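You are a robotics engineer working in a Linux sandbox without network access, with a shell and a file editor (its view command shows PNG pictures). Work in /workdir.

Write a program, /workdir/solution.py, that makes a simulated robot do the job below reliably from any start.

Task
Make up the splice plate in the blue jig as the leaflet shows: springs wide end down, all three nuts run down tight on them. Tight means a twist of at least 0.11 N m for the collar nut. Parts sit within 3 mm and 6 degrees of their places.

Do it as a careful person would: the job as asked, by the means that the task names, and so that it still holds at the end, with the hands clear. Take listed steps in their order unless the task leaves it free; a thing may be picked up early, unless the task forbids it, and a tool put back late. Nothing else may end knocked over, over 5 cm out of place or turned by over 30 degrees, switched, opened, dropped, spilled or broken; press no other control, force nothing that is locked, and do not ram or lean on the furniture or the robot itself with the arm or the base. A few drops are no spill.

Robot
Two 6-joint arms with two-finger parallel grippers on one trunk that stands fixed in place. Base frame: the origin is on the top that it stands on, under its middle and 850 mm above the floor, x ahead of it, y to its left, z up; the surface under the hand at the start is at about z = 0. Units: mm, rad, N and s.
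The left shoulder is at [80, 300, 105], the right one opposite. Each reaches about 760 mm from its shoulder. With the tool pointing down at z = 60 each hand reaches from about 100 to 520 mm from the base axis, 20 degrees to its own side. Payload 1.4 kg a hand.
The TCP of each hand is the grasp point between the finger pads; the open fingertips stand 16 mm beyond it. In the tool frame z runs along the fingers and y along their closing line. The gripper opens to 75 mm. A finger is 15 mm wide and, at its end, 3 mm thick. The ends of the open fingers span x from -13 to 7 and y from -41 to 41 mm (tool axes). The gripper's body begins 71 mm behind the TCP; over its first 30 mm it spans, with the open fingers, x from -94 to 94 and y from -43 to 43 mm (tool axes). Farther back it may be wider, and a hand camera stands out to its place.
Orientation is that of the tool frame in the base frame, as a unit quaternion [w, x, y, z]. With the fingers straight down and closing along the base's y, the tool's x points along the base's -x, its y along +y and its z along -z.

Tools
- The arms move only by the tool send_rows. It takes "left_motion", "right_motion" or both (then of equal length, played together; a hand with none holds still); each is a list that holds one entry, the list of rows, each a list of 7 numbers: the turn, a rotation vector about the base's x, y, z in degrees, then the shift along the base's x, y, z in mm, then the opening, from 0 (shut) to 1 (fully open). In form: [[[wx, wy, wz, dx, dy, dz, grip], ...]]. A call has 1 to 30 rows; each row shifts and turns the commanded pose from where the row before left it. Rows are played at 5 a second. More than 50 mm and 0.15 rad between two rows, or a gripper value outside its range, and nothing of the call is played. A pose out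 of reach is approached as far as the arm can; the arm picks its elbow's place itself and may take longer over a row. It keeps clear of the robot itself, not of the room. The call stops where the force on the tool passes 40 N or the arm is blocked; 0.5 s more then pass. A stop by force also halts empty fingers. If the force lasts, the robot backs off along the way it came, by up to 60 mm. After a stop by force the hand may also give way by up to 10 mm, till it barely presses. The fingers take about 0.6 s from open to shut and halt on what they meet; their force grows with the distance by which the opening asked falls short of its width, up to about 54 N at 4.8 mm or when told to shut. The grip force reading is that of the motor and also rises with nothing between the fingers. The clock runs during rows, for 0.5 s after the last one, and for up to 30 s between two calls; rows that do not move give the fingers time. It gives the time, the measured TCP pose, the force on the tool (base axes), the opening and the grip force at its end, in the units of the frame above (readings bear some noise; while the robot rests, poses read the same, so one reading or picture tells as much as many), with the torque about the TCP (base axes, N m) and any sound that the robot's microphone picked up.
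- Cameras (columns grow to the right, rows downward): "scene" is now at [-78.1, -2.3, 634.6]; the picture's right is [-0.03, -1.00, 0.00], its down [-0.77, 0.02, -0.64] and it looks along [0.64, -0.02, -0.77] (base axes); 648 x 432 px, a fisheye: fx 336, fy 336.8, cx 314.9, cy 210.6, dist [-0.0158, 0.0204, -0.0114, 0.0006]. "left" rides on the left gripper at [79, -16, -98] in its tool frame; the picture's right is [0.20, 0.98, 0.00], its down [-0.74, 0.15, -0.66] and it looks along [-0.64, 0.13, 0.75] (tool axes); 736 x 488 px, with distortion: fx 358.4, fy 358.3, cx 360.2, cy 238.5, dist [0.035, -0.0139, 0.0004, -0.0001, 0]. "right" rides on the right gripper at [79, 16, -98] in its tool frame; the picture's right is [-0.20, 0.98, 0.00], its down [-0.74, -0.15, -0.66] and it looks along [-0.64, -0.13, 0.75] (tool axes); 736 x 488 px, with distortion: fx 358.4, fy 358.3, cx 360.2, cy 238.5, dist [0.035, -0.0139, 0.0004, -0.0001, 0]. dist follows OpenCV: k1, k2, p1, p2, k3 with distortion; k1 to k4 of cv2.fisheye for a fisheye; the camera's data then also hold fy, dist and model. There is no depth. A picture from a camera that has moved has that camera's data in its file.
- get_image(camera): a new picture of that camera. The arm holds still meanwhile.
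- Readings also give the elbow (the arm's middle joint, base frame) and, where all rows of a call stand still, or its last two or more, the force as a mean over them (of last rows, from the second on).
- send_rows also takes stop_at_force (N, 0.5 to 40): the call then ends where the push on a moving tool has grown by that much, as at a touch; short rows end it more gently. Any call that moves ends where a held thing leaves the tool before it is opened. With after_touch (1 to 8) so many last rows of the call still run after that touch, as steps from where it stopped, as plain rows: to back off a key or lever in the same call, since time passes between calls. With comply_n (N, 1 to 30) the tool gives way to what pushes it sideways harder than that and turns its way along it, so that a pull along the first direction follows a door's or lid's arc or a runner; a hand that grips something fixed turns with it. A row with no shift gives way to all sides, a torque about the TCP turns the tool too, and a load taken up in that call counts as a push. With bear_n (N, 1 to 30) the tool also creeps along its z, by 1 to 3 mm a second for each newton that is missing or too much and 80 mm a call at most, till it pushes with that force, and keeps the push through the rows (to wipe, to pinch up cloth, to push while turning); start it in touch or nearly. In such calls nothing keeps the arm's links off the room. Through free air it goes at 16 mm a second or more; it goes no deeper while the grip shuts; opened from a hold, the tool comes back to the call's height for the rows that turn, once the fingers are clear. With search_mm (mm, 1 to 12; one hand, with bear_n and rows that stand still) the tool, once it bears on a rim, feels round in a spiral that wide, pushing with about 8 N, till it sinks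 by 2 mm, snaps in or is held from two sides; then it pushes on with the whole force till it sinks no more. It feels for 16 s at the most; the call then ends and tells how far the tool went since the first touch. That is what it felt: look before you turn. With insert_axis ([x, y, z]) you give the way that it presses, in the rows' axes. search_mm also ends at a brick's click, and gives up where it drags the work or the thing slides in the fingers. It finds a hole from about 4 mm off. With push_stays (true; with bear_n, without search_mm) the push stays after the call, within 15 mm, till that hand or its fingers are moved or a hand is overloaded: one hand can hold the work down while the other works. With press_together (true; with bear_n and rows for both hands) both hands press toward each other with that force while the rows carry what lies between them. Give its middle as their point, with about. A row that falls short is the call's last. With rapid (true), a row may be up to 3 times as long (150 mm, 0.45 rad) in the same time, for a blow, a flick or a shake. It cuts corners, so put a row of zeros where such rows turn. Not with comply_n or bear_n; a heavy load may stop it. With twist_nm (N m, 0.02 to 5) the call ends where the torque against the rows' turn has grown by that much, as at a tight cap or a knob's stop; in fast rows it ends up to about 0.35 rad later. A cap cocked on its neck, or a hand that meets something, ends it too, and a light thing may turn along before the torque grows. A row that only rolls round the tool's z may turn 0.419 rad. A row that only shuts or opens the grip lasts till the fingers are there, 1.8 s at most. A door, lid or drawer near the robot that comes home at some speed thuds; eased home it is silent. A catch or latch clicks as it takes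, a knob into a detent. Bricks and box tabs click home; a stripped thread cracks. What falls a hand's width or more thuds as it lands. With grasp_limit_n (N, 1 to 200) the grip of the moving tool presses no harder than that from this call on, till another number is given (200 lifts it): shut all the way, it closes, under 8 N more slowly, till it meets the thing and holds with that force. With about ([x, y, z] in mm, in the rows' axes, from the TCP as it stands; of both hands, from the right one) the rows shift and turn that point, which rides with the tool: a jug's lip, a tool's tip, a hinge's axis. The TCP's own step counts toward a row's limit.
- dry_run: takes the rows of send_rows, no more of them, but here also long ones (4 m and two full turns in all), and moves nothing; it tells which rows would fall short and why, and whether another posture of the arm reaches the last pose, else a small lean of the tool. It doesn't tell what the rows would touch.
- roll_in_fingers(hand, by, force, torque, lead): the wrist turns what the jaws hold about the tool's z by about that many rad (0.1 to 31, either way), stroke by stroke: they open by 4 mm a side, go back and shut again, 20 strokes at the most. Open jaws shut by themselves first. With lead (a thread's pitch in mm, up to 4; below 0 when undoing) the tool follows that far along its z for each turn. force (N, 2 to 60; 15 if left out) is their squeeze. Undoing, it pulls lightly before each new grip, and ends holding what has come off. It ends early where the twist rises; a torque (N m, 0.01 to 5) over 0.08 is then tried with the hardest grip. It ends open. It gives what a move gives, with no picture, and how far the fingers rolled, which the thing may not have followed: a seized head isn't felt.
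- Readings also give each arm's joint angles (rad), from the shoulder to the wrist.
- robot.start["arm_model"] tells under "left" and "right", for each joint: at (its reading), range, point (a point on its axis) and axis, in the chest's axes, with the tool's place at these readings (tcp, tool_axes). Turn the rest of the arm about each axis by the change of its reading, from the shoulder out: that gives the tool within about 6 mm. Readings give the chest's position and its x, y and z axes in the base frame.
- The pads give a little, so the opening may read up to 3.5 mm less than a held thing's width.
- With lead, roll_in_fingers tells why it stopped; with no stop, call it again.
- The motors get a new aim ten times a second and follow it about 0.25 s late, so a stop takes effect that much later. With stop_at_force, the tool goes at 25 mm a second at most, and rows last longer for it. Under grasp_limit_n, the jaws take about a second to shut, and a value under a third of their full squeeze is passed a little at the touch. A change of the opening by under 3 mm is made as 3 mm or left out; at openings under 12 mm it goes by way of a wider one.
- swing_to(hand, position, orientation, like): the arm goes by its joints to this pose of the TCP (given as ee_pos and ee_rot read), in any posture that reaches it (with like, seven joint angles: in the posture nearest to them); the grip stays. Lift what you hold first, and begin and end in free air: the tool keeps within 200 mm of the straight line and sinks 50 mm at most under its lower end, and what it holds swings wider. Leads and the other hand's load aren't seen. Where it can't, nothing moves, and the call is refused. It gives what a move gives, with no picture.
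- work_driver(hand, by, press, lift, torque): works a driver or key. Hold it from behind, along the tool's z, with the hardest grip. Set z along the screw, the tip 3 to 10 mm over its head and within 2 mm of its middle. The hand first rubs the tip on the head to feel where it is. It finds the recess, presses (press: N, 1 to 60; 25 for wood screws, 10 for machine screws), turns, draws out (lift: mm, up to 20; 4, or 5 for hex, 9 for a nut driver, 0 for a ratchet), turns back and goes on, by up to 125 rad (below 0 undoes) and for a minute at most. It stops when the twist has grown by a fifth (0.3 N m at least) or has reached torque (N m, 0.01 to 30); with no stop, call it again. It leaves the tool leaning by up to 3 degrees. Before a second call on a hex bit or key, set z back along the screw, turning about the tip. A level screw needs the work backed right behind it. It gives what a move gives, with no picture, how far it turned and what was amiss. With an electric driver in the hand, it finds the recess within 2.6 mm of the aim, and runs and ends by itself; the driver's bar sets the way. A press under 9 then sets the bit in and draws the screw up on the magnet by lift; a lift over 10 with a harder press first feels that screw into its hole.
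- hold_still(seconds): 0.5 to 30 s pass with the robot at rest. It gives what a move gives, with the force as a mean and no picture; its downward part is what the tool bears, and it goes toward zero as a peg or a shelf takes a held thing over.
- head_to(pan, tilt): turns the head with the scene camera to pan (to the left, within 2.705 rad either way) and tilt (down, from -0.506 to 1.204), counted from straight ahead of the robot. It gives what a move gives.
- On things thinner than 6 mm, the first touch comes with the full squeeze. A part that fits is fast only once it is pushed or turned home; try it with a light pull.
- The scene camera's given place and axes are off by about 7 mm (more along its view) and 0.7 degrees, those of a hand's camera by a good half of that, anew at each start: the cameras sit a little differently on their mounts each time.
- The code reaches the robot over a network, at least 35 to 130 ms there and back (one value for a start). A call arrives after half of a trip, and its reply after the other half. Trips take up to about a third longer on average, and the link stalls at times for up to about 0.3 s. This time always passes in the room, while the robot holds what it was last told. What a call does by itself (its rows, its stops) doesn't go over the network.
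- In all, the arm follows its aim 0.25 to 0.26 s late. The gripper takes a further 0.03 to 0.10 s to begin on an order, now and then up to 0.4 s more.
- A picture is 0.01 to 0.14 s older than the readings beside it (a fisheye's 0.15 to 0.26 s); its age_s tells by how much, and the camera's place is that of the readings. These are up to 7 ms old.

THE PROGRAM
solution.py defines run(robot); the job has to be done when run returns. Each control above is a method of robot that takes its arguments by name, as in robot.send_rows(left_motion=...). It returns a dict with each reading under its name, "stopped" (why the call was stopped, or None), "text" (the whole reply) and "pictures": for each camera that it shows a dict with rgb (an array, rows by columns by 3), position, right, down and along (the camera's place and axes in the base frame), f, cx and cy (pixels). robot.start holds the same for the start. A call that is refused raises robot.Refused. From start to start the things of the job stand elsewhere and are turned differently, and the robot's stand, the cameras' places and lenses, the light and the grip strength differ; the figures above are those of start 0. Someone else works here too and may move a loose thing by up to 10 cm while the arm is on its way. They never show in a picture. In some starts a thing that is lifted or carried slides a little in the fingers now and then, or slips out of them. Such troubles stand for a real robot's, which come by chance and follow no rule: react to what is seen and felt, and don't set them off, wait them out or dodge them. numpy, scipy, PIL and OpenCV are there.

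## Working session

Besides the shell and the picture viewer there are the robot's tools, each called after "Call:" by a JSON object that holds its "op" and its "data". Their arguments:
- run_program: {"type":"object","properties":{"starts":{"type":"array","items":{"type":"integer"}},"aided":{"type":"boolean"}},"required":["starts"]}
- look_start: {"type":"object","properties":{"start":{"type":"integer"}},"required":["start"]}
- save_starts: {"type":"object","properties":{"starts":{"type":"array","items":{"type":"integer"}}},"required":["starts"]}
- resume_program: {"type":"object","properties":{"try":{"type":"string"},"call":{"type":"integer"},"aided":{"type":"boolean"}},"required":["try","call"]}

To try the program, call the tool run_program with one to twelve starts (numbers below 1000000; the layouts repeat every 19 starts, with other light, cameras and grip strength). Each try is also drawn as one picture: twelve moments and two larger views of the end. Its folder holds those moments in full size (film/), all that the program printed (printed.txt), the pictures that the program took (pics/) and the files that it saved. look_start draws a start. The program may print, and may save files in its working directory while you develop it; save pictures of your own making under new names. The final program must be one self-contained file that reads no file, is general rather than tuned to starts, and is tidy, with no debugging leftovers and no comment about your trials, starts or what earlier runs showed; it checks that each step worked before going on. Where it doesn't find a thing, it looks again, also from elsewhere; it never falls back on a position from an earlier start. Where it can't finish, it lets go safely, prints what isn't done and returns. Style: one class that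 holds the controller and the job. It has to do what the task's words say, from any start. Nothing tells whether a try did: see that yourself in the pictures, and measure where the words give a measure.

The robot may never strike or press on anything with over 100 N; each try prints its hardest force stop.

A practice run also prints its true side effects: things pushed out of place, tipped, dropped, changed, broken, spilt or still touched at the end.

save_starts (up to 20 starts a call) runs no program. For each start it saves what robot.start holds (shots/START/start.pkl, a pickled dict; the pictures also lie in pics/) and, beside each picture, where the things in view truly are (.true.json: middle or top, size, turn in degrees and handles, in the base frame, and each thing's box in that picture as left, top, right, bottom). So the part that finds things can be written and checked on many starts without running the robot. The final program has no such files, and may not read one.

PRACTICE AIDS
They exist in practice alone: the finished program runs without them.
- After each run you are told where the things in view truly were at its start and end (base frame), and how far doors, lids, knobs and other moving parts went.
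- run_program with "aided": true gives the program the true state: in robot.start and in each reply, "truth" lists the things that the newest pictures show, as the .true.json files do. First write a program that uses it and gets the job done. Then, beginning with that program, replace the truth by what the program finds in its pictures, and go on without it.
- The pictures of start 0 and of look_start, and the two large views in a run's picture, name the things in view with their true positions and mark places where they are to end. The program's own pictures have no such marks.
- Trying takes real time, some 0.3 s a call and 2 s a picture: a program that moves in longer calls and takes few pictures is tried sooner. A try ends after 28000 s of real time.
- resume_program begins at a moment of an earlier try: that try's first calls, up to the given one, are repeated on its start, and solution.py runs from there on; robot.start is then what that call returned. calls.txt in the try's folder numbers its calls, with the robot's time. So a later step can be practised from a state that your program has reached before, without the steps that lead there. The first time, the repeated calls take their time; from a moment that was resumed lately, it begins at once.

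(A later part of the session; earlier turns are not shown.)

```bash
cd /workdir; wc -l src/*.py dev/*.py; ls runs
```

```text
    81 src/10_geometry.py
   169 src/20_shapes.py
   127 src/25_parts.py
   215 src/30_vision.py
    57 src/35_recognise.py
    66 src/40_arm.py
   133 src/50_job.py
    50 src/55_motion.py
   156 src/60_plan.py
   134 src/65_moves.py
   171 src/70_handle.py
    34 dev/base0.py
    88 dev/calib0.py
    32 dev/calib1.py
    40 dev/calib2.py
    40 dev/calib3.py
    23 dev/calib4.py
    31 dev/det.py
    73 dev/devjob.py
    43 dev/e1.py
    31 dev/e2.py
    57 dev/e3.py
    23 dev/e4.py
    28 dev/e5.py
    35 dev/e6.py
    27 dev/fing.py
    44 dev/fing2.py
    56 dev/fing3.py
    37 dev/lib.py
    17 dev/mont.py
    33 dev/plantest.py
    11 dev/plot.py
     8 dev/raw.py
    15 dev/show.py
    38 dev/spring.py
    17 dev/table.py
    11 dev/tr.py
    46 dev/tune.py
    26 dev/vis0.py
  2323 total
002_start11
003_start0
004_start0
004_start19
004_start7
004_start8
005_start0
006_start0
007_start0
007_start7
008_start0
008_start7
009_start1
009_start11
009_start13
009_start18
009_start5
009_start8
010_start0
010_start14
011_start0
011_start12
011_start14
011_start9
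012_start14
012_start16
012_start9
```

```bash
cd /workdir; cat src/10_geometry.py src/20_shapes.py src/25_parts.py
```

```text
"""Make up the splice plate in the blue jig: bolts, plate, washers, springs, nuts.

Everything is planned in the jig's frame: the origin lies on the bench under the middle pocket,
x points to the leaflet, y along the jig and z up. Lengths are in mm, angles in degrees unless
they are joint angles, and poses are 4 x 4 matrices. The arms' readings are several mm and degrees
off, so a joint-space correction is learned from the hand cameras' views of the jig and the board,
and every part is measured by fitting its outline to a close picture before it is gripped or set in.
"""
from functools import lru_cache
from itertools import product
from types import SimpleNamespace

import cv2
import numpy as np
from scipy.spatial.transform import Rotation

EX, EY, EZ = np.eye(3)


# ------------------------------------------------------------------------------------- geometry

def turn(axis, degrees):
    """The rotation matrix for a turn about a unit axis."""
    return Rotation.from_rotvec(np.multiply(axis, degrees), degrees=True).as_matrix()


def pose_of(position=(0, 0, 0), rotation=np.eye(3)):
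    pose = np.eye(4)
    pose[:3, :3], pose[:3, 3] = rotation, position
    return pose


def inverse(pose):
    return pose_of(-pose[:3, 3] @ pose[:3, :3], pose[:3, :3].T)


def apply(pose, points):
    return np.asarray(points, float) @ pose[:3, :3].T + pose[:3, 3]


def shifted(pose, shift):
    return pose_of(pose[:3, 3] + shift, pose[:3, :3])


def backed(pose, distance):
    """A tool pose drawn back along its fingers."""
    return shifted(pose, -distance * pose[:3, 2])


def nudged(pose, step):
    """The pose after a step: a shift and a rotation vector about the pose's own origin."""
    return pose_of(pose[:3, 3] + step[:3], turn(step[3:], 1) @ pose[:3, :3])


def step_between(start, end):
    rotation = Rotation.from_matrix(end[:3, :3] @ start[:3, :3].T)
    return np.r_[end[:3, 3] - start[:3, 3], rotation.as_rotvec(degrees=True)]


def unit(vectors):
    return vectors / np.maximum(np.linalg.norm(vectors, axis=-1, keepdims=True), 1e-9)


def lean_of(pose):
    """How far the pose's z axis is from straight up."""
    return np.degrees(np.arccos(np.clip(pose[2, 2], -1, 1)))


def bearing(vector):
    return np.degrees(np.arctan2(vector[1], vector[0]))


def wrapped(degrees, period=360):
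    return (degrees + period / 2) % period - period / 2


def gap(first, second):
    """The level distance between two poses."""
    return np.linalg.norm(first[:2, 3] - second[:2, 3])


# --------------------------------------------------------------------------------------- shapes
# An edge list has a row for each point on an edge: its place and the edge's direction there.
# A solid is a function that tells how far points lie outside a body (below zero inside it).

def polyline(corners, spacing, closed=False):
    corners = np.array(corners, float)
    rows = []
    for start, end in zip(corners, np.roll(corners, -1, 0) if closed else corners[1:]):
        count = max(1, round(np.linalg.norm(end - start) / spacing))
        along = (np.arange(count)[:, None] + 0.5) / count
        rows.append(np.c_[start + along * (end - start), np.tile(unit(end - start), (count, 1))])
    return np.vstack(rows)


def rectangle(x, y, half_x, half_y, z, spacing):
    """A level rectangle, anticlockwise seen from above."""
    return polyline([(x + i * half_x, y + j * half_y, z) for i, j in ((-1, -1), (1, -1), (1, 1), (-1, 1))],
                    spacing, closed=True)


def circle(radius, z, count):
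    angle = np.arange(count) * 2 * np.pi / count
    cos, sin, zero = np.cos(angle), np.sin(angle), np.zeros(count)
    return np.c_[radius * cos, radius * sin, zero + z, -sin, cos, zero]


def flanks(radius, bottom, top, eye, spacing=2.0):
    """The two lines that bound an upright cylinder as seen from the eye."""
    angles = np.arctan2(eye[1], eye[0]) + np.array([-1, 1]) * np.arccos(min(1, radius / (np.hypot(*eye[:2]) + 1e-6)))
    return np.vstack([polyline([(radius * np.cos(angle), radius * np.sin(angle), z) for z in (bottom, top)], spacing)
                      for angle in angles])


def placed(pose, edges):
    return np.c_[apply(pose, edges[:, :3]), edges[:, 3:] @ pose[:3, :3].T]


def box(points, half_x, half_y, bottom, top, x=0.0, y=0.0):
    return np.maximum(np.maximum(np.abs(points[..., 0] - x) - half_x, np.abs(points[..., 1] - y) - half_y),
                      np.maximum(bottom - points[..., 2], points[..., 2] - top))


def tube(points, outer, inner, bottom, top):
    radius = np.hypot(points[..., 0], points[..., 1])
    return np.maximum(np.maximum(radius - outer, inner - radius),
                      np.maximum(bottom - points[..., 2], points[..., 2] - top))


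def unhidden(edges, eye, solid, depth):
    """The edges whose line of sight to the eye does not pass through a solid within depth."""
    path = edges[:, None, :3] + np.geomspace(0.8, depth, 22)[:, None] * unit(eye - edges[:, :3])[:, None]
    return edges[solid(path).min(1) > -0.25]


# The fixtures.

BOARD_TOP, JIG_TOP, FRAME_TOP, POCKET_FLOOR, PITCH = 12.0, 27.8, 36.0, 26.0, 100.0
BOLT_TOP, PLATE_SEAT = POCKET_FLOOR + 52, 37.0
BOARD_X, BOARD_Y = (-100.0, 290.0), 425.0
POCKETS = (PITCH, 0.0, -PITCH)
BLOCKS, BLOCK_TOP = (-255.0, -320.0, -385.0), 21.0
PLATE_REST, BATTEN_TOP = 293.0, 24.0
LEAFLET_FOOT, LEAFLET_BACK, LEAFLET_SIDE, LEAFLET_TOP, LEAFLET_SLOPE = 96.0, 290.0, 210.0, 277.0, 0.506


def leaflet_solid(points):
    x, y, z = np.moveaxis(points, -1, 0)
    front = (LEAFLET_FOOT + LEAFLET_SLOPE * (z - BOARD_TOP) - x) / np.hypot(1, LEAFLET_SLOPE)
    return np.maximum(np.maximum(np.abs(y) - LEAFLET_SIDE, z - LEAFLET_TOP), np.maximum(x - LEAFLET_BACK, front))


def jig_solid(points):
    frames = [np.maximum(box(points, 20, 30, 0, FRAME_TOP, y=y), -box(points, 7, 18, POCKET_FLOOR, 99, y=y))
              for y in POCKETS]
    return np.min([box(points, 35.4, 135, 0, POCKET_FLOOR + 1), *frames], 0)


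def board_solid(points):
    return np.minimum(points[..., 2], box(points, np.ptp(BOARD_X) / 2, BOARD_Y, -99, BOARD_TOP, np.mean(BOARD_X)))


def about_board(points):
    """The space over and round the board in which loose parts are looked for."""
    return box(points, np.ptp(BOARD_X) / 2 + 60, BOARD_Y + 90, -999, 999, np.mean(BOARD_X) - 20)


def rests_solid(points):
    """The wooden blocks and battens that the washers and the plate lie on."""
    return np.min([box(points, 24, 10, 0, BLOCK_TOP, y=y) for y in BLOCKS]
                  + [box(points, 34, 6, 0, BATTEN_TOP, y=PLATE_REST + y) for y in (-60, 60)], 0)


def board_edges():
    edges = rectangle(np.mean(BOARD_X), 0, np.ptp(BOARD_X) / 2, BOARD_Y, BOARD_TOP, 7)
    return edges[(edges[:, 0] < BOARD_X[1] - 1) | (np.abs(edges[:, 1]) > LEAFLET_SIDE + 40)]


def blue_edges(eye):
    """The borders of the jig's blue as seen from the eye, with the blue to their left."""
    rim = rectangle(0, 0, 35.7, 135, JIG_TOP, 5)
    rim[(np.cross(rim[:, 3:], EZ) * (eye - rim[:, :3])).sum(1) > 0, 2] = BOARD_TOP
    frames = np.vstack([rectangle(0, y, 20.2, 30, FRAME_TOP, 4) for y in POCKETS])
    frames[:, 3:] *= -1
    return np.vstack([rim, frames])


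def jig_edges():
    return np.vstack([rectangle(0, 0, 35.4, 135, JIG_TOP, 5), rectangle(0, 0, 36, 135, BOARD_TOP, 6)]
                     + [rectangle(0, y, *size) for y in POCKETS
                        for size in ((20.2, 30, FRAME_TOP, 3), (7.95, 18.9, FRAME_TOP, 3), (20, 30, JIG_TOP, 6))])


# The hand, in the tool frame.

FINGER_Z = np.array([-60.0, -48.0, -30.0, -11.0, 0.0, 15.0, 16.0])
FINGER_OUTER = np.array([24.0, 23.5, 16.1, 8.1, 5.95, 3.3, 3.1])
FINGER_INNER = 3.9 * (16 - FINGER_Z) / 68 - 0.4
FINGER_FAR = np.array([-70.0, -62.0, -46.5, -29.9, -20.3, -4.1, -3.0])
FINGER_NEAR, FINGER_TIP, FULL_OPENING = 7.0, 17.5, 75.0


def finger_edges(opening):
    """The edges of both fingers that their own camera sees."""
    edges, tip = [], FINGER_Z[-1]
    for side in (-1, 1):
        inner, outer = side * (opening / 2 + FINGER_INNER), side * (opening / 2 + FINGER_OUTER)
        near = np.full(len(FINGER_Z), FINGER_NEAR)
        edges += [polyline(np.c_[near, outer, FINGER_Z][1:6], 2.5),
                  polyline(np.c_[near, inner, FINGER_Z][[1, 5]], 3),
                  polyline(np.c_[FINGER_FAR, inner, FINGER_Z][[3, 4, 6]], 2.5),
                  polyline([(FINGER_FAR[-1], inner[-1], tip), (FINGER_NEAR - 2, inner[-1], tip)], 1.5),
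                  polyline([(FINGER_NEAR, inner[-1], tip), (FINGER_NEAR, outer[-1], tip)], 1.5)]
    return np.vstack(edges)


def finger_corners(opening, side):
    """One finger's four long edges, each as a row of points."""
    return np.array([np.c_[x, side * (opening / 2 + y), FINGER_Z]
                     for x in (np.full(len(FINGER_Z), FINGER_NEAR), FINGER_FAR) for y in (FINGER_INNER, FINGER_OUTER)])


def finger_solid(points, opening):
    x, y, z = np.moveaxis(points, -1, 0)
    far, inner, outer = (np.interp(z, FINGER_Z, line) for line in (FINGER_FAR, FINGER_INNER, FINGER_OUTER))
    side = np.abs(y) - opening / 2
    return np.max([z - FINGER_Z[-1], x - FINGER_NEAR, far - x, inner - side, side - outer], 0)


def hand_solid(points, opening):
    return np.min([finger_solid(points, opening), box(points, 52, 43, -200, -64, -42),
                   box(points, 26, 38, -125, -73, 70), box(points, 52, opening / 2 + 26, -80, -58, -42)], 0)


@lru_cache(None)
def hand_points(opening):
    """Points on the fingers, the gripper's body and its camera, to keep them off things."""
    def block(*ranges):
        return np.stack(np.meshgrid(*[np.linspace(*limits) for limits in ranges]), -1).reshape(-1, 3)

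    fingers = []
    for z in (FINGER_TIP, 9, 0, -11, -22, -34, -46, -60):
        far, inner, outer = (np.interp(z, FINGER_Z, line) for line in (FINGER_FAR, FINGER_INNER, FINGER_OUTER))
        across = block((far, FINGER_NEAR, 2 + int((FINGER_NEAR - far) / 13)), (inner, outer, 2), (z, z, 1))
        fingers += [(across + [0, opening / 2, 0]) * [1, side, 1] for side in (-1, 1)]
    return np.vstack(fingers + [block((-94, 10, 7), (-43, 43, 6), (-100, -62, 2)),
                                block((45, 96, 4), (-38, 38, 5), (-125, -73, 2)),
                                block((-78, -8, 2), (-35, 35, 2), (-200, -135, 3))])


# The parts. Each has its origin in the middle of its underside and its z axis upward when it is set in.

def bolt_solid(points):
    return np.minimum(box(points, 16, 5.8, 0, 9.5), tube(points, np.minimum(5.8, 56 - points[..., 2]), -9, 0, 52))


def bolt_edges(eye):
    arc = np.radians(np.linspace(180, 90, 5))
    half = np.vstack([np.c_[6 * np.cos(arc) - 11, 6 * np.sin(arc)], (17, 6)])
    edges = [polyline(np.c_[np.vstack([half, -half]), np.full(12, z)], 2, closed=True) for z in (0, 9.5)]
    edges += [polyline([(*corner, 0), (*corner, 9.5)], 2) for corner in (half[-1], -half[-1])]
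    return np.vstack(edges + [flanks(5.9, 13, 50, eye), circle(5.9, 49.9, 16), circle(4.6, 52, 16)])


def plate_solid(points):
    holes = np.min([box(points, 9.2, 6.55, -9, 15, x) for x in POCKETS], 0)
    return np.maximum(box(points, 125, 24, 0, 6), -holes)


def plate_edges(_eye):
    return np.vstack([rectangle(0, 0, 125, 24, z, 4) for z in (0, 6)]
                     + [rectangle(x, 0, 9.2, 6.55, z, 2) for x in POCKETS for z in (0, 6)])


def washer_solid(points):
    return tube(points, 17.9, 8.2, 0, 2.6)


def washer_edges(_eye):
    return np.vstack([circle(17.9, 0, 44), circle(17.9, 3, 44), circle(8.2, 0, 28), circle(8.2, 2.4, 28)])


def spring_solid(points):
    return tube(points, 16 - 0.18 * points[..., 2], 13.6 - 0.18 * points[..., 2], 0, 22)


def spring_edges(eye):
    """Those borders of the coil's wire that stand out against the background."""
    turns = np.linspace(0, 4.78, 330)
    radius, z = np.interp(turns, [0, 4.78], [15.05, 10.6]), np.interp(turns, [0.72, 4.06], [1.1, 21.2])
    wire = np.c_[radius * np.cos(2 * np.pi * turns), radius * np.sin(2 * np.pi * turns), z]
    rays, along = unit(wire - eye), unit(wire[2::2] - wire[:-2:2])
    aside = unit(np.cross(along, rays[1:-1:2]))
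    points, along, aside = np.tile(wire[1:-1:2], (2, 1)), np.tile(along, (2, 1)), np.vstack([aside, -aside])
    nearest = np.minimum((unit(points + 1.8 * aside - eye) @ rays.T).max(1), 1)
    free = np.sqrt(2 - 2 * nearest) * np.linalg.norm(points - eye, axis=1) > 1.6
    return np.c_[points + aside, along][free]


def nut_solid(points):
    z = points[..., 2]
    flats = np.abs(points[..., :2] @ [[0, 0.866, 0.866], [1, 0.5, -0.5]]).max(-1) - 9
    bore = np.interp(z, [0, 1, 11.7, 13], [6.2, 5, 5, 6.2])
    return np.minimum(tube(points, np.interp(z, [1, 4.2], [13, 9]), bore, 0, 4.2),
                      np.maximum(flats, tube(points, 22 - np.maximum(z, 11.6), bore, 0, 13)))


def nut_edges(_eye):
    rim = circle(1, 0, 12)[:, :2] * np.tile([10.4, 9.0], 6)[:, None]
    edges = [polyline(np.c_[rim, np.tile(z, 6)], 2, closed=True) for z in ((3.6, 4.2), (11.6, 12.75))]
    edges += [polyline([(*corner, 3.6), (*corner, 11.6)], 2.5) for corner in rim[::2]]
    return np.vstack(edges + [circle(13, 0, 36), circle(13, 1.1, 36), circle(5.05, 11.7, 20), circle(5.05, 1.3, 20)])


def attitudes(*families):
    """The ways a part may lie, from (tilt, step between the tilt's directions, turns about its own axis)."""
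    return [[turn(EZ, direction) @ turn(EX, tilt) @ turn(EZ, own) for direction in range(0, 360, step) for own in turns]
            for tilt, step, turns in families]


def hold(width, step, level, bite, depth, cost=0.0, leans=(0, 45)):
    """A way to grip a part across this width, every step degrees round it and at these leans to its axis.

    The level of the part lies a bite behind the fingertips, which go at most depth below that level.
    """
    return SimpleNamespace(width=width, step=step, level=level, bite=bite, depth=depth, cost=cost, leans=leans)


# A part is set in from the height mouth down to the height seat, with its first hold, and with the
# tool leaning by most_lean at most. It looks the same after a turn of repeat degrees.

BOLT = SimpleNamespace(
    name='bolt', solid=bolt_solid, edges=bolt_edges, radius=18, height=52, repeat=180, squeeze=50,
    holds=[hold(11.5, 180, 24, 8, 10), hold(11.5, 15, 28, 8, 10, 5), hold(11.5, 15, 41, 6, 20, 6, (10, 90))], mouth=FRAME_TOP, seat=POCKET_FLOOR, most_lean=0,
    ways_down=lambda tilt: [[0], [90, -90]],
    attitudes=attitudes((0, 360, range(0, 180, 12)), (90, 12, [0]), (72, 20, [0]), (108, 20, [0])))
PLATE = SimpleNamespace(
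    name='plate', solid=plate_solid, edges=plate_edges, radius=127, height=6, repeat=180, squeeze=200,
    holds=[hold(48, 180, 3, 6, 8)], mouth=BOLT_TOP, seat=PLATE_SEAT, most_lean=30,
    attitudes=attitudes((0, 360, range(70, 111, 2))))
WASHER = SimpleNamespace(
    name='washer', solid=washer_solid, edges=washer_edges, radius=18, height=3, repeat=15, squeeze=20,
    holds=[hold(36, 15, 1.5, 4, 6), hold(36, 15, 1.5, 1.2, 1.2, 6)], mouth=BOLT_TOP, seat=PLATE_SEAT + 6, most_lean=25,
    ways_down=lambda tilt: [[0]],
    attitudes=attitudes((0, 360, [0]), (22, 40, [0])))
SPRING = SimpleNamespace(
    name='spring', solid=spring_solid, edges=spring_edges, radius=16, height=22, repeat=15, squeeze=15,
    holds=[hold(30, 15, 8, 5, 5.5, 0, (0, 180))], mouth=BOLT_TOP, seat=PLATE_SEAT + 8.5, most_lean=25,
    ways_down=lambda tilt: [[0, 15, -15, 30, -30], [102, -102]],
    attitudes=attitudes((0, 45, [0]), (30, 30, [0, 120, 240]), (102, 20, [0, 180]), (180, 60, [0])))
NUT = SimpleNamespace(
    name='nut', solid=nut_solid, edges=nut_edges, radius=13, height=13, repeat=60, squeeze=25,
    holds=[hold(18, 60, 8.5, 3.5, 3.8), hold(19, 15, 8.5, 3.5, 3.8, 7), hold(26, 30, 0.5, 3.5, 7, 0, (60, 180))], mouth=BOLT_TOP, seat=BOLT_TOP - 4, most_lean=0,
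    ways_down=lambda tilt: [[0, 20, -20, 40, -40], [110, -110]],
    attitudes=attitudes((0, 360, [0, 15, 30, 45]), (37, 30, [0, 30]), (180, 360, [0, 20, 40]), (110, 15, [0]), (145, 40, [0])))


@lru_cache(None)
def skin(edges_of):
    """A sparse set of points on a part."""
    points = np.vstack([edges_of(EX * 999)[:, :3], edges_of(EY * 999)[:, :3]])
    return points[np.unique(np.round(points / 5), axis=0, return_index=True)[1]]


def without(things, one):
    return [thing for thing in things if thing is not one]


def middle(kind, pose):
    return apply(pose, EZ * kind.height / 2)


def lowest(kind, pose):
    """The height of a part's lowest point."""
    return apply(pose, kind.edges(EX * 999)[:, :3])[:, 2].min()
```

```bash
cd /workdir; cat src/30_vision.py src/35_recognise.py src/40_arm.py
```

```text
# --------------------------------------------------------------------------------------- vision

EDGE_WEIGHT = 0.5


def make_view(picture, pose):
    """A picture with its camera's pose and the maps that outlines are matched against."""
    rgb = np.asarray(picture['rgb'], np.float32)
    log = np.log(cv2.GaussianBlur(rgb, (0, 0), 0.7) + 25)
    gx, gy = cv2.Sobel(log, -1, 1, 0, scale=1 / 8), cv2.Sobel(log, -1, 0, 1, scale=1 / 8)
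    energy = (gx * gx + gy * gy).sum(2)
    floor = max(0.02, 3 * np.sqrt(np.median(energy)))
    grain = np.dstack([(gx * gx - gy * gy).sum(2), 2 * (gx * gy).sum(2)]) / (energy + floor ** 2)[..., None]
    return SimpleNamespace(
        pose=pose, log=log, floor=floor, grain=grain, soft_grain=cv2.GaussianBlur(grain, (0, 0), 1.0),
        focal=np.array([picture['f'], picture.get('fy', picture['f'])]),
        centre=np.array([picture['cx'], picture['cy']]),
        dist=np.array(picture.get('dist', np.zeros(5)), float),
        fisheye=picture.get('model') == 'fisheye', clear=np.ones(log.shape[:2], np.uint8))


def camera_pose(picture):
    axes = np.array([picture['right'], picture['down'], picture['along']], float).T
    return pose_of(picture['position'], Rotation.from_matrix(axes).as_matrix())


def project(view, points):
    """The pixels of points; those far outside the field of view land outside the picture."""
    local = apply(inverse(view.pose), points)
    x, y = (local[..., i] / np.maximum(local[..., 2], 1.0) for i in (0, 1))
    r2 = x * x + y * y
    if view.fisheye:
        radius = np.sqrt(r2) + 1e-9
        angle = np.arctan(radius)
        gain = angle * np.polyval(np.r_[view.dist[3::-1], 1], angle ** 2) / radius
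        return np.stack([x * gain, y * gain], -1) * view.focal + view.centre
    k1, k2, p1, p2, k3 = view.dist
    x, y, r2 = np.clip(x, -5, 5), np.clip(y, -5, 5), np.minimum(r2, 2.5)
    gain = 1 + r2 * (k1 + r2 * (k2 + r2 * k3))
    return np.stack([x * gain + 2 * p1 * x * y + p2 * (r2 + 2 * x * x),
                     y * gain + p1 * (r2 + 2 * y * y) + 2 * p2 * x * y], -1) * view.focal + view.centre


def back_project(view, pixel, height):
    """The point at this height that a hand camera sees at a pixel."""
    matrix = np.array([[view.focal[0], 0, view.centre[0]], [0, view.focal[1], view.centre[1]], EZ])
    ideal = cv2.undistortPoints(np.array([[pixel]], float), matrix, view.dist).ravel()
    ray = view.pose[:3, :3] @ np.r_[ideal, 1]
    return view.pose[:3, 3] + ray * (height - view.pose[2, 3]) / min(ray[2], -1e-3)


def sample(image, pixels):
    """The image's values at a two-dimensional array of pixels; zero outside the image."""
    return cv2.remap(image, pixels.astype(np.float32), None, cv2.INTER_LINEAR)


def in_sight(view, pixels):
    column, row = np.round(pixels).astype(int).T
    height, width = view.clear.shape
    inside = (column > 3) & (column < width - 4) & (row > 3) & (row < height - 4)
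    inside[inside] = view.clear[row[inside], column[inside]] > 0
    return inside


def blueness(view):
    return np.clip((view.log[..., 2] - np.maximum(view.log[..., 0], view.log[..., 1]) - 0.08) / 0.25, 0, 1)


def greenness(view):
    red, green, blue = np.moveaxis(view.log, -1, 0)
    return np.clip(np.minimum(green - red - 0.05, green - blue + 0.03) / 0.12, 0, 1)


def trace(view, edges):
    """The edge points in sight, with their pixels and the edges' normals in the picture."""
    pixels = project(view, edges[:, :3])
    seen = in_sight(view, pixels)
    edges, pixels = edges[seen], pixels[seen]
    along = unit(project(view, edges[:, :3] + 0.5 * edges[:, 3:]) - pixels)
    return edges, pixels, np.c_[-along[:, 1], along[:, 0]]


def grain_match(grain, pixels, normals):
    """For each row of pixels, how well the picture's edges run across the normals (-1 to 1)."""
    values = sample(grain, pixels)
    return values[..., 0] * (normals[:, 0] ** 2 - normals[:, 1] ** 2) + values[..., 1] * 2 * normals.prod(1)


def support(view, edges):
    """The mean match of the edges in sight with the picture, and the share that is in sight."""
    shown, pixels, normals = trace(view, edges)
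    if len(shown) < 8:
        return 0.0, 0.0
    return grain_match(view.grain, pixels[None], normals).mean(), len(shown) / len(edges)


def find_edges(view, edges, reach, shade=None):
    """Seeks the picture's edge across each edge point, within reach pixels.

    With a shade map the edge must be a step of that map, down toward the right of its direction.
    Returns the points, the distances to the edges found and their gradients by the points' places.
    """
    edges, pixels, normals = trace(view, edges)
    if len(edges) == 0:
        return np.zeros((0, 3)), np.zeros(0), np.zeros((0, 3))
    points = edges[:, :3]
    gradient = np.stack([((project(view, points + 0.2 * axis) - pixels) * normals).sum(1) / 0.2
                         for axis in np.eye(3)], -1)
    offsets = np.arange(-reach - 1.0, reach + 1.1, 0.5 if reach < 6 else 1.0)
    across = pixels[:, None] + offsets[:, None] * normals[:, None]
    image = view.log if shade is None else shade[..., None]
    ahead, aside = 0.8 * normals[:, None], normals[:, None, ::-1] * [1.1, -1.1]
    rise = sum(sample(image, across + k * aside + ahead) - sample(image, across + k * aside - ahead)
               for k in (-1, 0, 1)) / 4.8
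    if shade is None:
        strength, least = np.linalg.norm(rise, axis=2), view.floor
    else:
        strength, least = -np.sign((np.cross(edges[:, 3:], EZ) * gradient).sum(1))[:, None] * rise, 0.08
    before, peak, after = strength[:, :-2], strength[:, 1:-1], strength[:, 2:]
    merit = (np.minimum(peak, 3 * least) * ((peak > before) & (peak >= after) & (peak > least))
             * np.exp(-0.5 * (offsets[1:-1] / (0.7 * reach)) ** 2))
    rows = np.flatnonzero(merit.max(1) > 0)
    best = merit[rows].argmax(1)
    a, b, c = before[rows, best], peak[rows, best], after[rows, best]
    distance = offsets[best + 1] + 0.5 * (offsets[1] - offsets[0]) * (a - c) / (a - 2 * b + c)
    return points[rows], distance, gradient[rows]


def solve_step(found, origin, stiffness, offset, scale):
    """The robust step about origin that brings points onto their edges, and its information.

    The prior has this stiffness (inverse covariance) and lies at minus offset.
    """
    points, distance, gradient = (np.concatenate(column) for column in zip(*found))
    jacobian = np.c_[gradient, np.radians(np.cross(points - origin, gradient))]
    step = np.zeros(6)
    for _ in range(5):
        weight = EDGE_WEIGHT / max(scale, 1) ** 2 / (1 + ((distance - jacobian @ step) / scale) ** 2) ** 2
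        information = jacobian.T * weight @ jacobian
        step = np.linalg.solve(information + stiffness, jacobian.T * weight @ distance - stiffness @ offset)
    return step, information


def fit_pose(views, edges_of, pose, prior, stiffness, reaches=(4, 3, 2, 2)):
    """Refines a pose so that edges_of(view, pose) lies on the pictures' edges."""
    for reach in reaches:
        found = [find_edges(view, edges_of(view, pose), reach) for view in views]
        step, _ = solve_step(found, pose[:3, 3], stiffness, step_between(prior, pose), reach / 2.5)
        pose = nudged(pose, step)
    return pose


def spread(*sigmas, axes=np.eye(3)):
    """The stiffness of a prior with these standard deviations of shift and turn along the axes."""
    frame = np.kron(np.eye(2), axes)
    return frame @ np.diag(1 / np.square(sigmas)) @ frame.T


def best_shifts(view, edges, shifts, grain, count=1):
    """The shifts of a set of edges that match the picture best, each with its match."""
    shown, pixels, normals = trace(view, edges)
    if len(shown) < max(8, 0.3 * len(edges)):
        return []
    middle = shown[:, :3].mean(0)
    flow = np.stack([project(view, shown[:, :3] + axis) - pixels for axis in np.eye(3)])
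    far = project(view, middle + shifts) - project(view, middle)
    near = shifts @ (project(view, middle + np.eye(3)) - project(view, middle))
    moved = pixels + np.tensordot(shifts, flow, 1) + (far - near)[:, None]
    match = grain_match(grain, moved, normals).mean(1)
    best = []
    for _ in range(count):
        index = match.argmax()
        best.append((match[index], shifts[index]))
        match[np.linalg.norm(shifts - shifts[index], axis=1) < 3] = -1
    return best


def shift_grid(radius, step, axes=(EX, EY)):
    line = np.arange(-radius, radius + 1e-6, step) if radius else np.zeros(1)
    grid = np.stack(np.meshgrid(*[line] * len(axes)), -1).reshape(-1, len(axes))
    return grid[np.linalg.norm(grid, axis=1) <= radius + step / 2] @ np.array(axes)


def part_edges(view, kind, pose, screen=None):
    """The edges of a part at this pose that the view's camera can see."""
    eye = apply(inverse(pose), view.pose[:3, 3])
    edges = kind.edges(eye)
    if kind is not SPRING:
        edges = unhidden(edges, eye, kind.solid, 45)
    edges = placed(pose, edges)
    return edges if screen is None else unhidden(edges, view.pose[:3, 3], screen, 70)


def jig_in(view):
    """The jig's frame as a picture from afar shows it, and how well that matches (1 at best)."""
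    cell = 3.0
    xs, ys = np.arange(0, 800, cell), np.arange(-900, 900, cell)
    pixels = project(view, np.stack(np.meshgrid(xs, ys, [JIG_TOP - 4], indexing='ij'), -1)[:, :, 0])
    blue, green = sample(blueness(view), pixels), sample(greenness(view), pixels)
    line = np.arange(-55, 56) * cell
    patch = np.stack(np.meshgrid(line, line, [FRAME_TOP / 2], indexing='ij'), -1)[:, :, 0]
    best = (0.0, np.eye(4))
    for yaw in range(-45, 46, 3):
        local = patch @ turn(EZ, yaw)
        outside = box(local, 36, 135, -99, 99)
        frames = np.min([box(local, 20, 30, -99, 99, y=y) for y in POCKETS], 0) < 0
        body, ring = (outside < 0) & ~frames, (outside > 3) & (outside < 18)
        match = (cv2.filter2D(blue, -1, body / body.sum() - ring / ring.sum() - 0.5 * frames / frames.sum())
                 * np.sqrt(np.clip(cv2.filter2D(green, -1, ring / ring.sum()), 0, 1)))
        row, column = np.unravel_index(match.argmax(), match.shape)
        if match[row, column] > best[0]:
            best = (match[row, column], pose_of((xs[row], ys[column], 0), turn(EZ, yaw)))
    return best


def busy_spots(view):
    """Points on or about the board where the picture has edges in all directions, as round a part."""
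    grain = view.grain * view.clear[..., None]
    busy = (cv2.GaussianBlur(np.linalg.norm(grain, axis=2), (0, 0), 9)
            - np.linalg.norm(cv2.GaussianBlur(grain, (0, 0), 9), axis=2))
    rows, columns = np.nonzero((busy > 0.1) & (busy == cv2.dilate(busy, np.ones((25, 25)))))
    spots = [back_project(view, pixel, 20.0) for pixel in zip(columns, rows)]
    eye = view.pose[:3, 3]
    return [spot for spot in spots if np.linalg.norm(spot - eye) < 400 and about_board(spot) < 0
            and leaflet_solid(np.linspace(spot, eye, 20)).min() > 0]


def resting(view, kind, rotation, spot, ground):
    """The pose of a part that lies on the ground, with its middle where the camera sees the spot."""
    pose = pose_of((0, 0, 0), rotation)
    pose[2, 3] = ground - lowest(kind, pose)
    centre, ray = middle(kind, pose), spot - view.pose[:3, 3]
    return shifted(pose, spot + ray * (centre[2] - spot[2]) / ray[2] - centre)


def refined(view, kind, pose, sigmas, screen=None, axes=np.eye(3)):
    """A part fitted to the picture from a near pose, with how well it matches (1 at best)."""
    centre = pose_of(EZ * kind.height / 2)

    def edges_of(_view, centred):
        return part_edges(view, kind, centred @ inverse(centre), screen)

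    pose = fit_pose([view], edges_of, pose @ centre, pose @ centre, spread(*sigmas, axes=axes))
    match, share = support(view, edges_of(view, pose))
    return SimpleNamespace(kind=kind, pose=pose @ inverse(centre), match=match, share=share)


def matches(view, kind, poses, shifts, screen=None):
    """Each pose at the one of these shifts that suits the picture best, the best first."""
    found = [(match, shifted(pose, shift)) for pose in poses
             for match, shift in best_shifts(view, part_edges(view, kind, pose, screen), shifts, view.soft_grain)]
    return [pose for _, pose in sorted(found, key=lambda item: -item[0])]


def recognise(view, spot, kinds, grounds, reach=22):
    """The part of one of these kinds that lies at a spot in the picture, in whatever way."""
    best = SimpleNamespace(kind=None, match=0.0)
    for family in range(max(len(kind.attitudes) for kind in kinds)):
        for kind in kinds:
            if family >= len(kind.attitudes) or best.match > 0.8:
                continue
            poses = [resting(view, kind, rotation, spot, grounds[0]) for rotation in kind.attitudes[family]]
            for rough in matches(view, kind, poses, shift_grid(reach, 1.5))[:2]:
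                for ground in grounds:
                    pose = resting(view, kind, rough[:3, :3], middle(kind, rough), ground)
                    tilt = 0.5 if lean_of(pose) % 180 == 0 else 8
                    thing = refined(view, kind, pose, (3, 3, tilt / 4 + 0.7, tilt, tilt, 15))
                    thing.match *= min(1.0, thing.share + 0.25) * (0.95 if family else 1)
                    best = max(best, thing, key=lambda found: found.match)
    return best


# ------------------------------------------------------------------------------------------ arm
# Joint angles: azimuth, shoulder, elbow bend, wrist pitch, wrist yaw, roll.

SHOULDER_OUT, SHOULDER_UP, UPPER_ARM, FOREARM, WRIST_LINK = 20.0, 105.0, 264.05, 252.2, 74.0
ELBOW_KINK = np.radians(13.77)
WRIST_IN_TOOL = np.array([-43.0, 0.0, -167.0])
JOINT_LOW = np.radians([-140, -85, 14, -86, -86, -116])
JOINT_HIGH = np.radians([140, 115, 158, 86.5, 86, 116])
DOWN = np.diag([-1.0, 1.0, -1.0])
STILL = np.zeros(6)
TUCKED = np.radians([-19, 95, 78, 0])
TRAVEL_HEIGHT, APPROACH = 100.0, 55.0


def arm_points(base, joints):
    """The elbow, the wrist's pitch joint and the wrist's centre."""
    azimuth, shoulder, bend, pitch = joints[:4]
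    slopes = shoulder + np.array([0, bend, bend + ELBOW_KINK + pitch])
    lengths = np.array([UPPER_ARM, FOREARM, WRIST_LINK])
    out = SHOULDER_OUT + np.cumsum(lengths * np.sin(slopes))
    return np.c_[base[0] + out * np.cos(azimuth), base[1] + out * np.sin(azimuth),
                 SHOULDER_UP + np.cumsum(lengths * np.cos(slopes))]


def spin(axis, angle):
    cos, sin, (i, j) = np.cos(angle), np.sin(angle), ((axis + 1) % 3, (axis + 2) % 3)
    matrix = np.eye(3)
    matrix[i, i], matrix[i, j], matrix[j, i], matrix[j, j] = cos, -sin, sin, cos
    return matrix


def tool_pose(base, joints):
    rotation = (spin(2, joints[0]) @ spin(1, joints[1:4].sum() + ELBOW_KINK)
                @ spin(0, joints[4]) @ spin(2, joints[5]))
    return pose_of(arm_points(base, joints)[2] - rotation @ WRIST_IN_TOOL, rotation)


def joints_for(base, pose):
    """The joint angles for a tool pose; beyond reach the elbow comes out straight."""
    wrist = apply(pose, WRIST_IN_TOOL) - [base[0], base[1], SHOULDER_UP]
    azimuth = np.arctan2(wrist[1], wrist[0])
    local = spin(2, -azimuth) @ pose[:3, :3]
    slope = np.arctan2(local[0, 2], local[2, 2]) % (2 * np.pi)
    out = np.hypot(*wrist[:2]) - SHOULDER_OUT - WRIST_LINK * np.sin(slope)
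    up = wrist[2] - WRIST_LINK * np.cos(slope)
    bend = np.arccos(np.clip((out ** 2 + up ** 2 - UPPER_ARM ** 2 - FOREARM ** 2) / (2 * UPPER_ARM * FOREARM), -1, 1))
    shoulder = np.arctan2(out, up) - np.arctan2(FOREARM * np.sin(bend), UPPER_ARM + FOREARM * np.cos(bend))
    return np.array([azimuth, shoulder, bend, slope - shoulder - bend - ELBOW_KINK,
                     np.arcsin(np.clip(-local[1, 2], -1, 1)), np.arctan2(local[1, 0], local[1, 1])])


def pointing(yaw, lean=0.0, sway=0.0):
    """The tool's rotation: fingers down, leaning away from the camera and swayed along their closing line."""
    return spin(2, np.radians(yaw)) @ DOWN @ spin(1, -np.radians(lean)) @ spin(0, np.radians(sway))


def joint_errors(joints, errors):
    """How far the true joint angles are from those read: six offsets, and four joints' sag."""
    slopes = np.cumsum(joints[1:4]) + [0, 0, ELBOW_KINK]
    lever = np.sin(slopes)
    sag = [0, lever[0] + 0.7 * lever[1] - 1, lever[1] - 1 + 0.4 * lever[2], lever[2], np.sin(joints[4]), 0]
    return np.radians(errors[:6] + np.r_[0, errors[6:10], 0] * sag)


ERROR_SIGMAS = np.r_[1.2, 2.0, 2.5, 2.5, 2.0, 3.0, 0.8, 0.8, 0.8, 0.8, 1.5, 1.5, 1.5]
```

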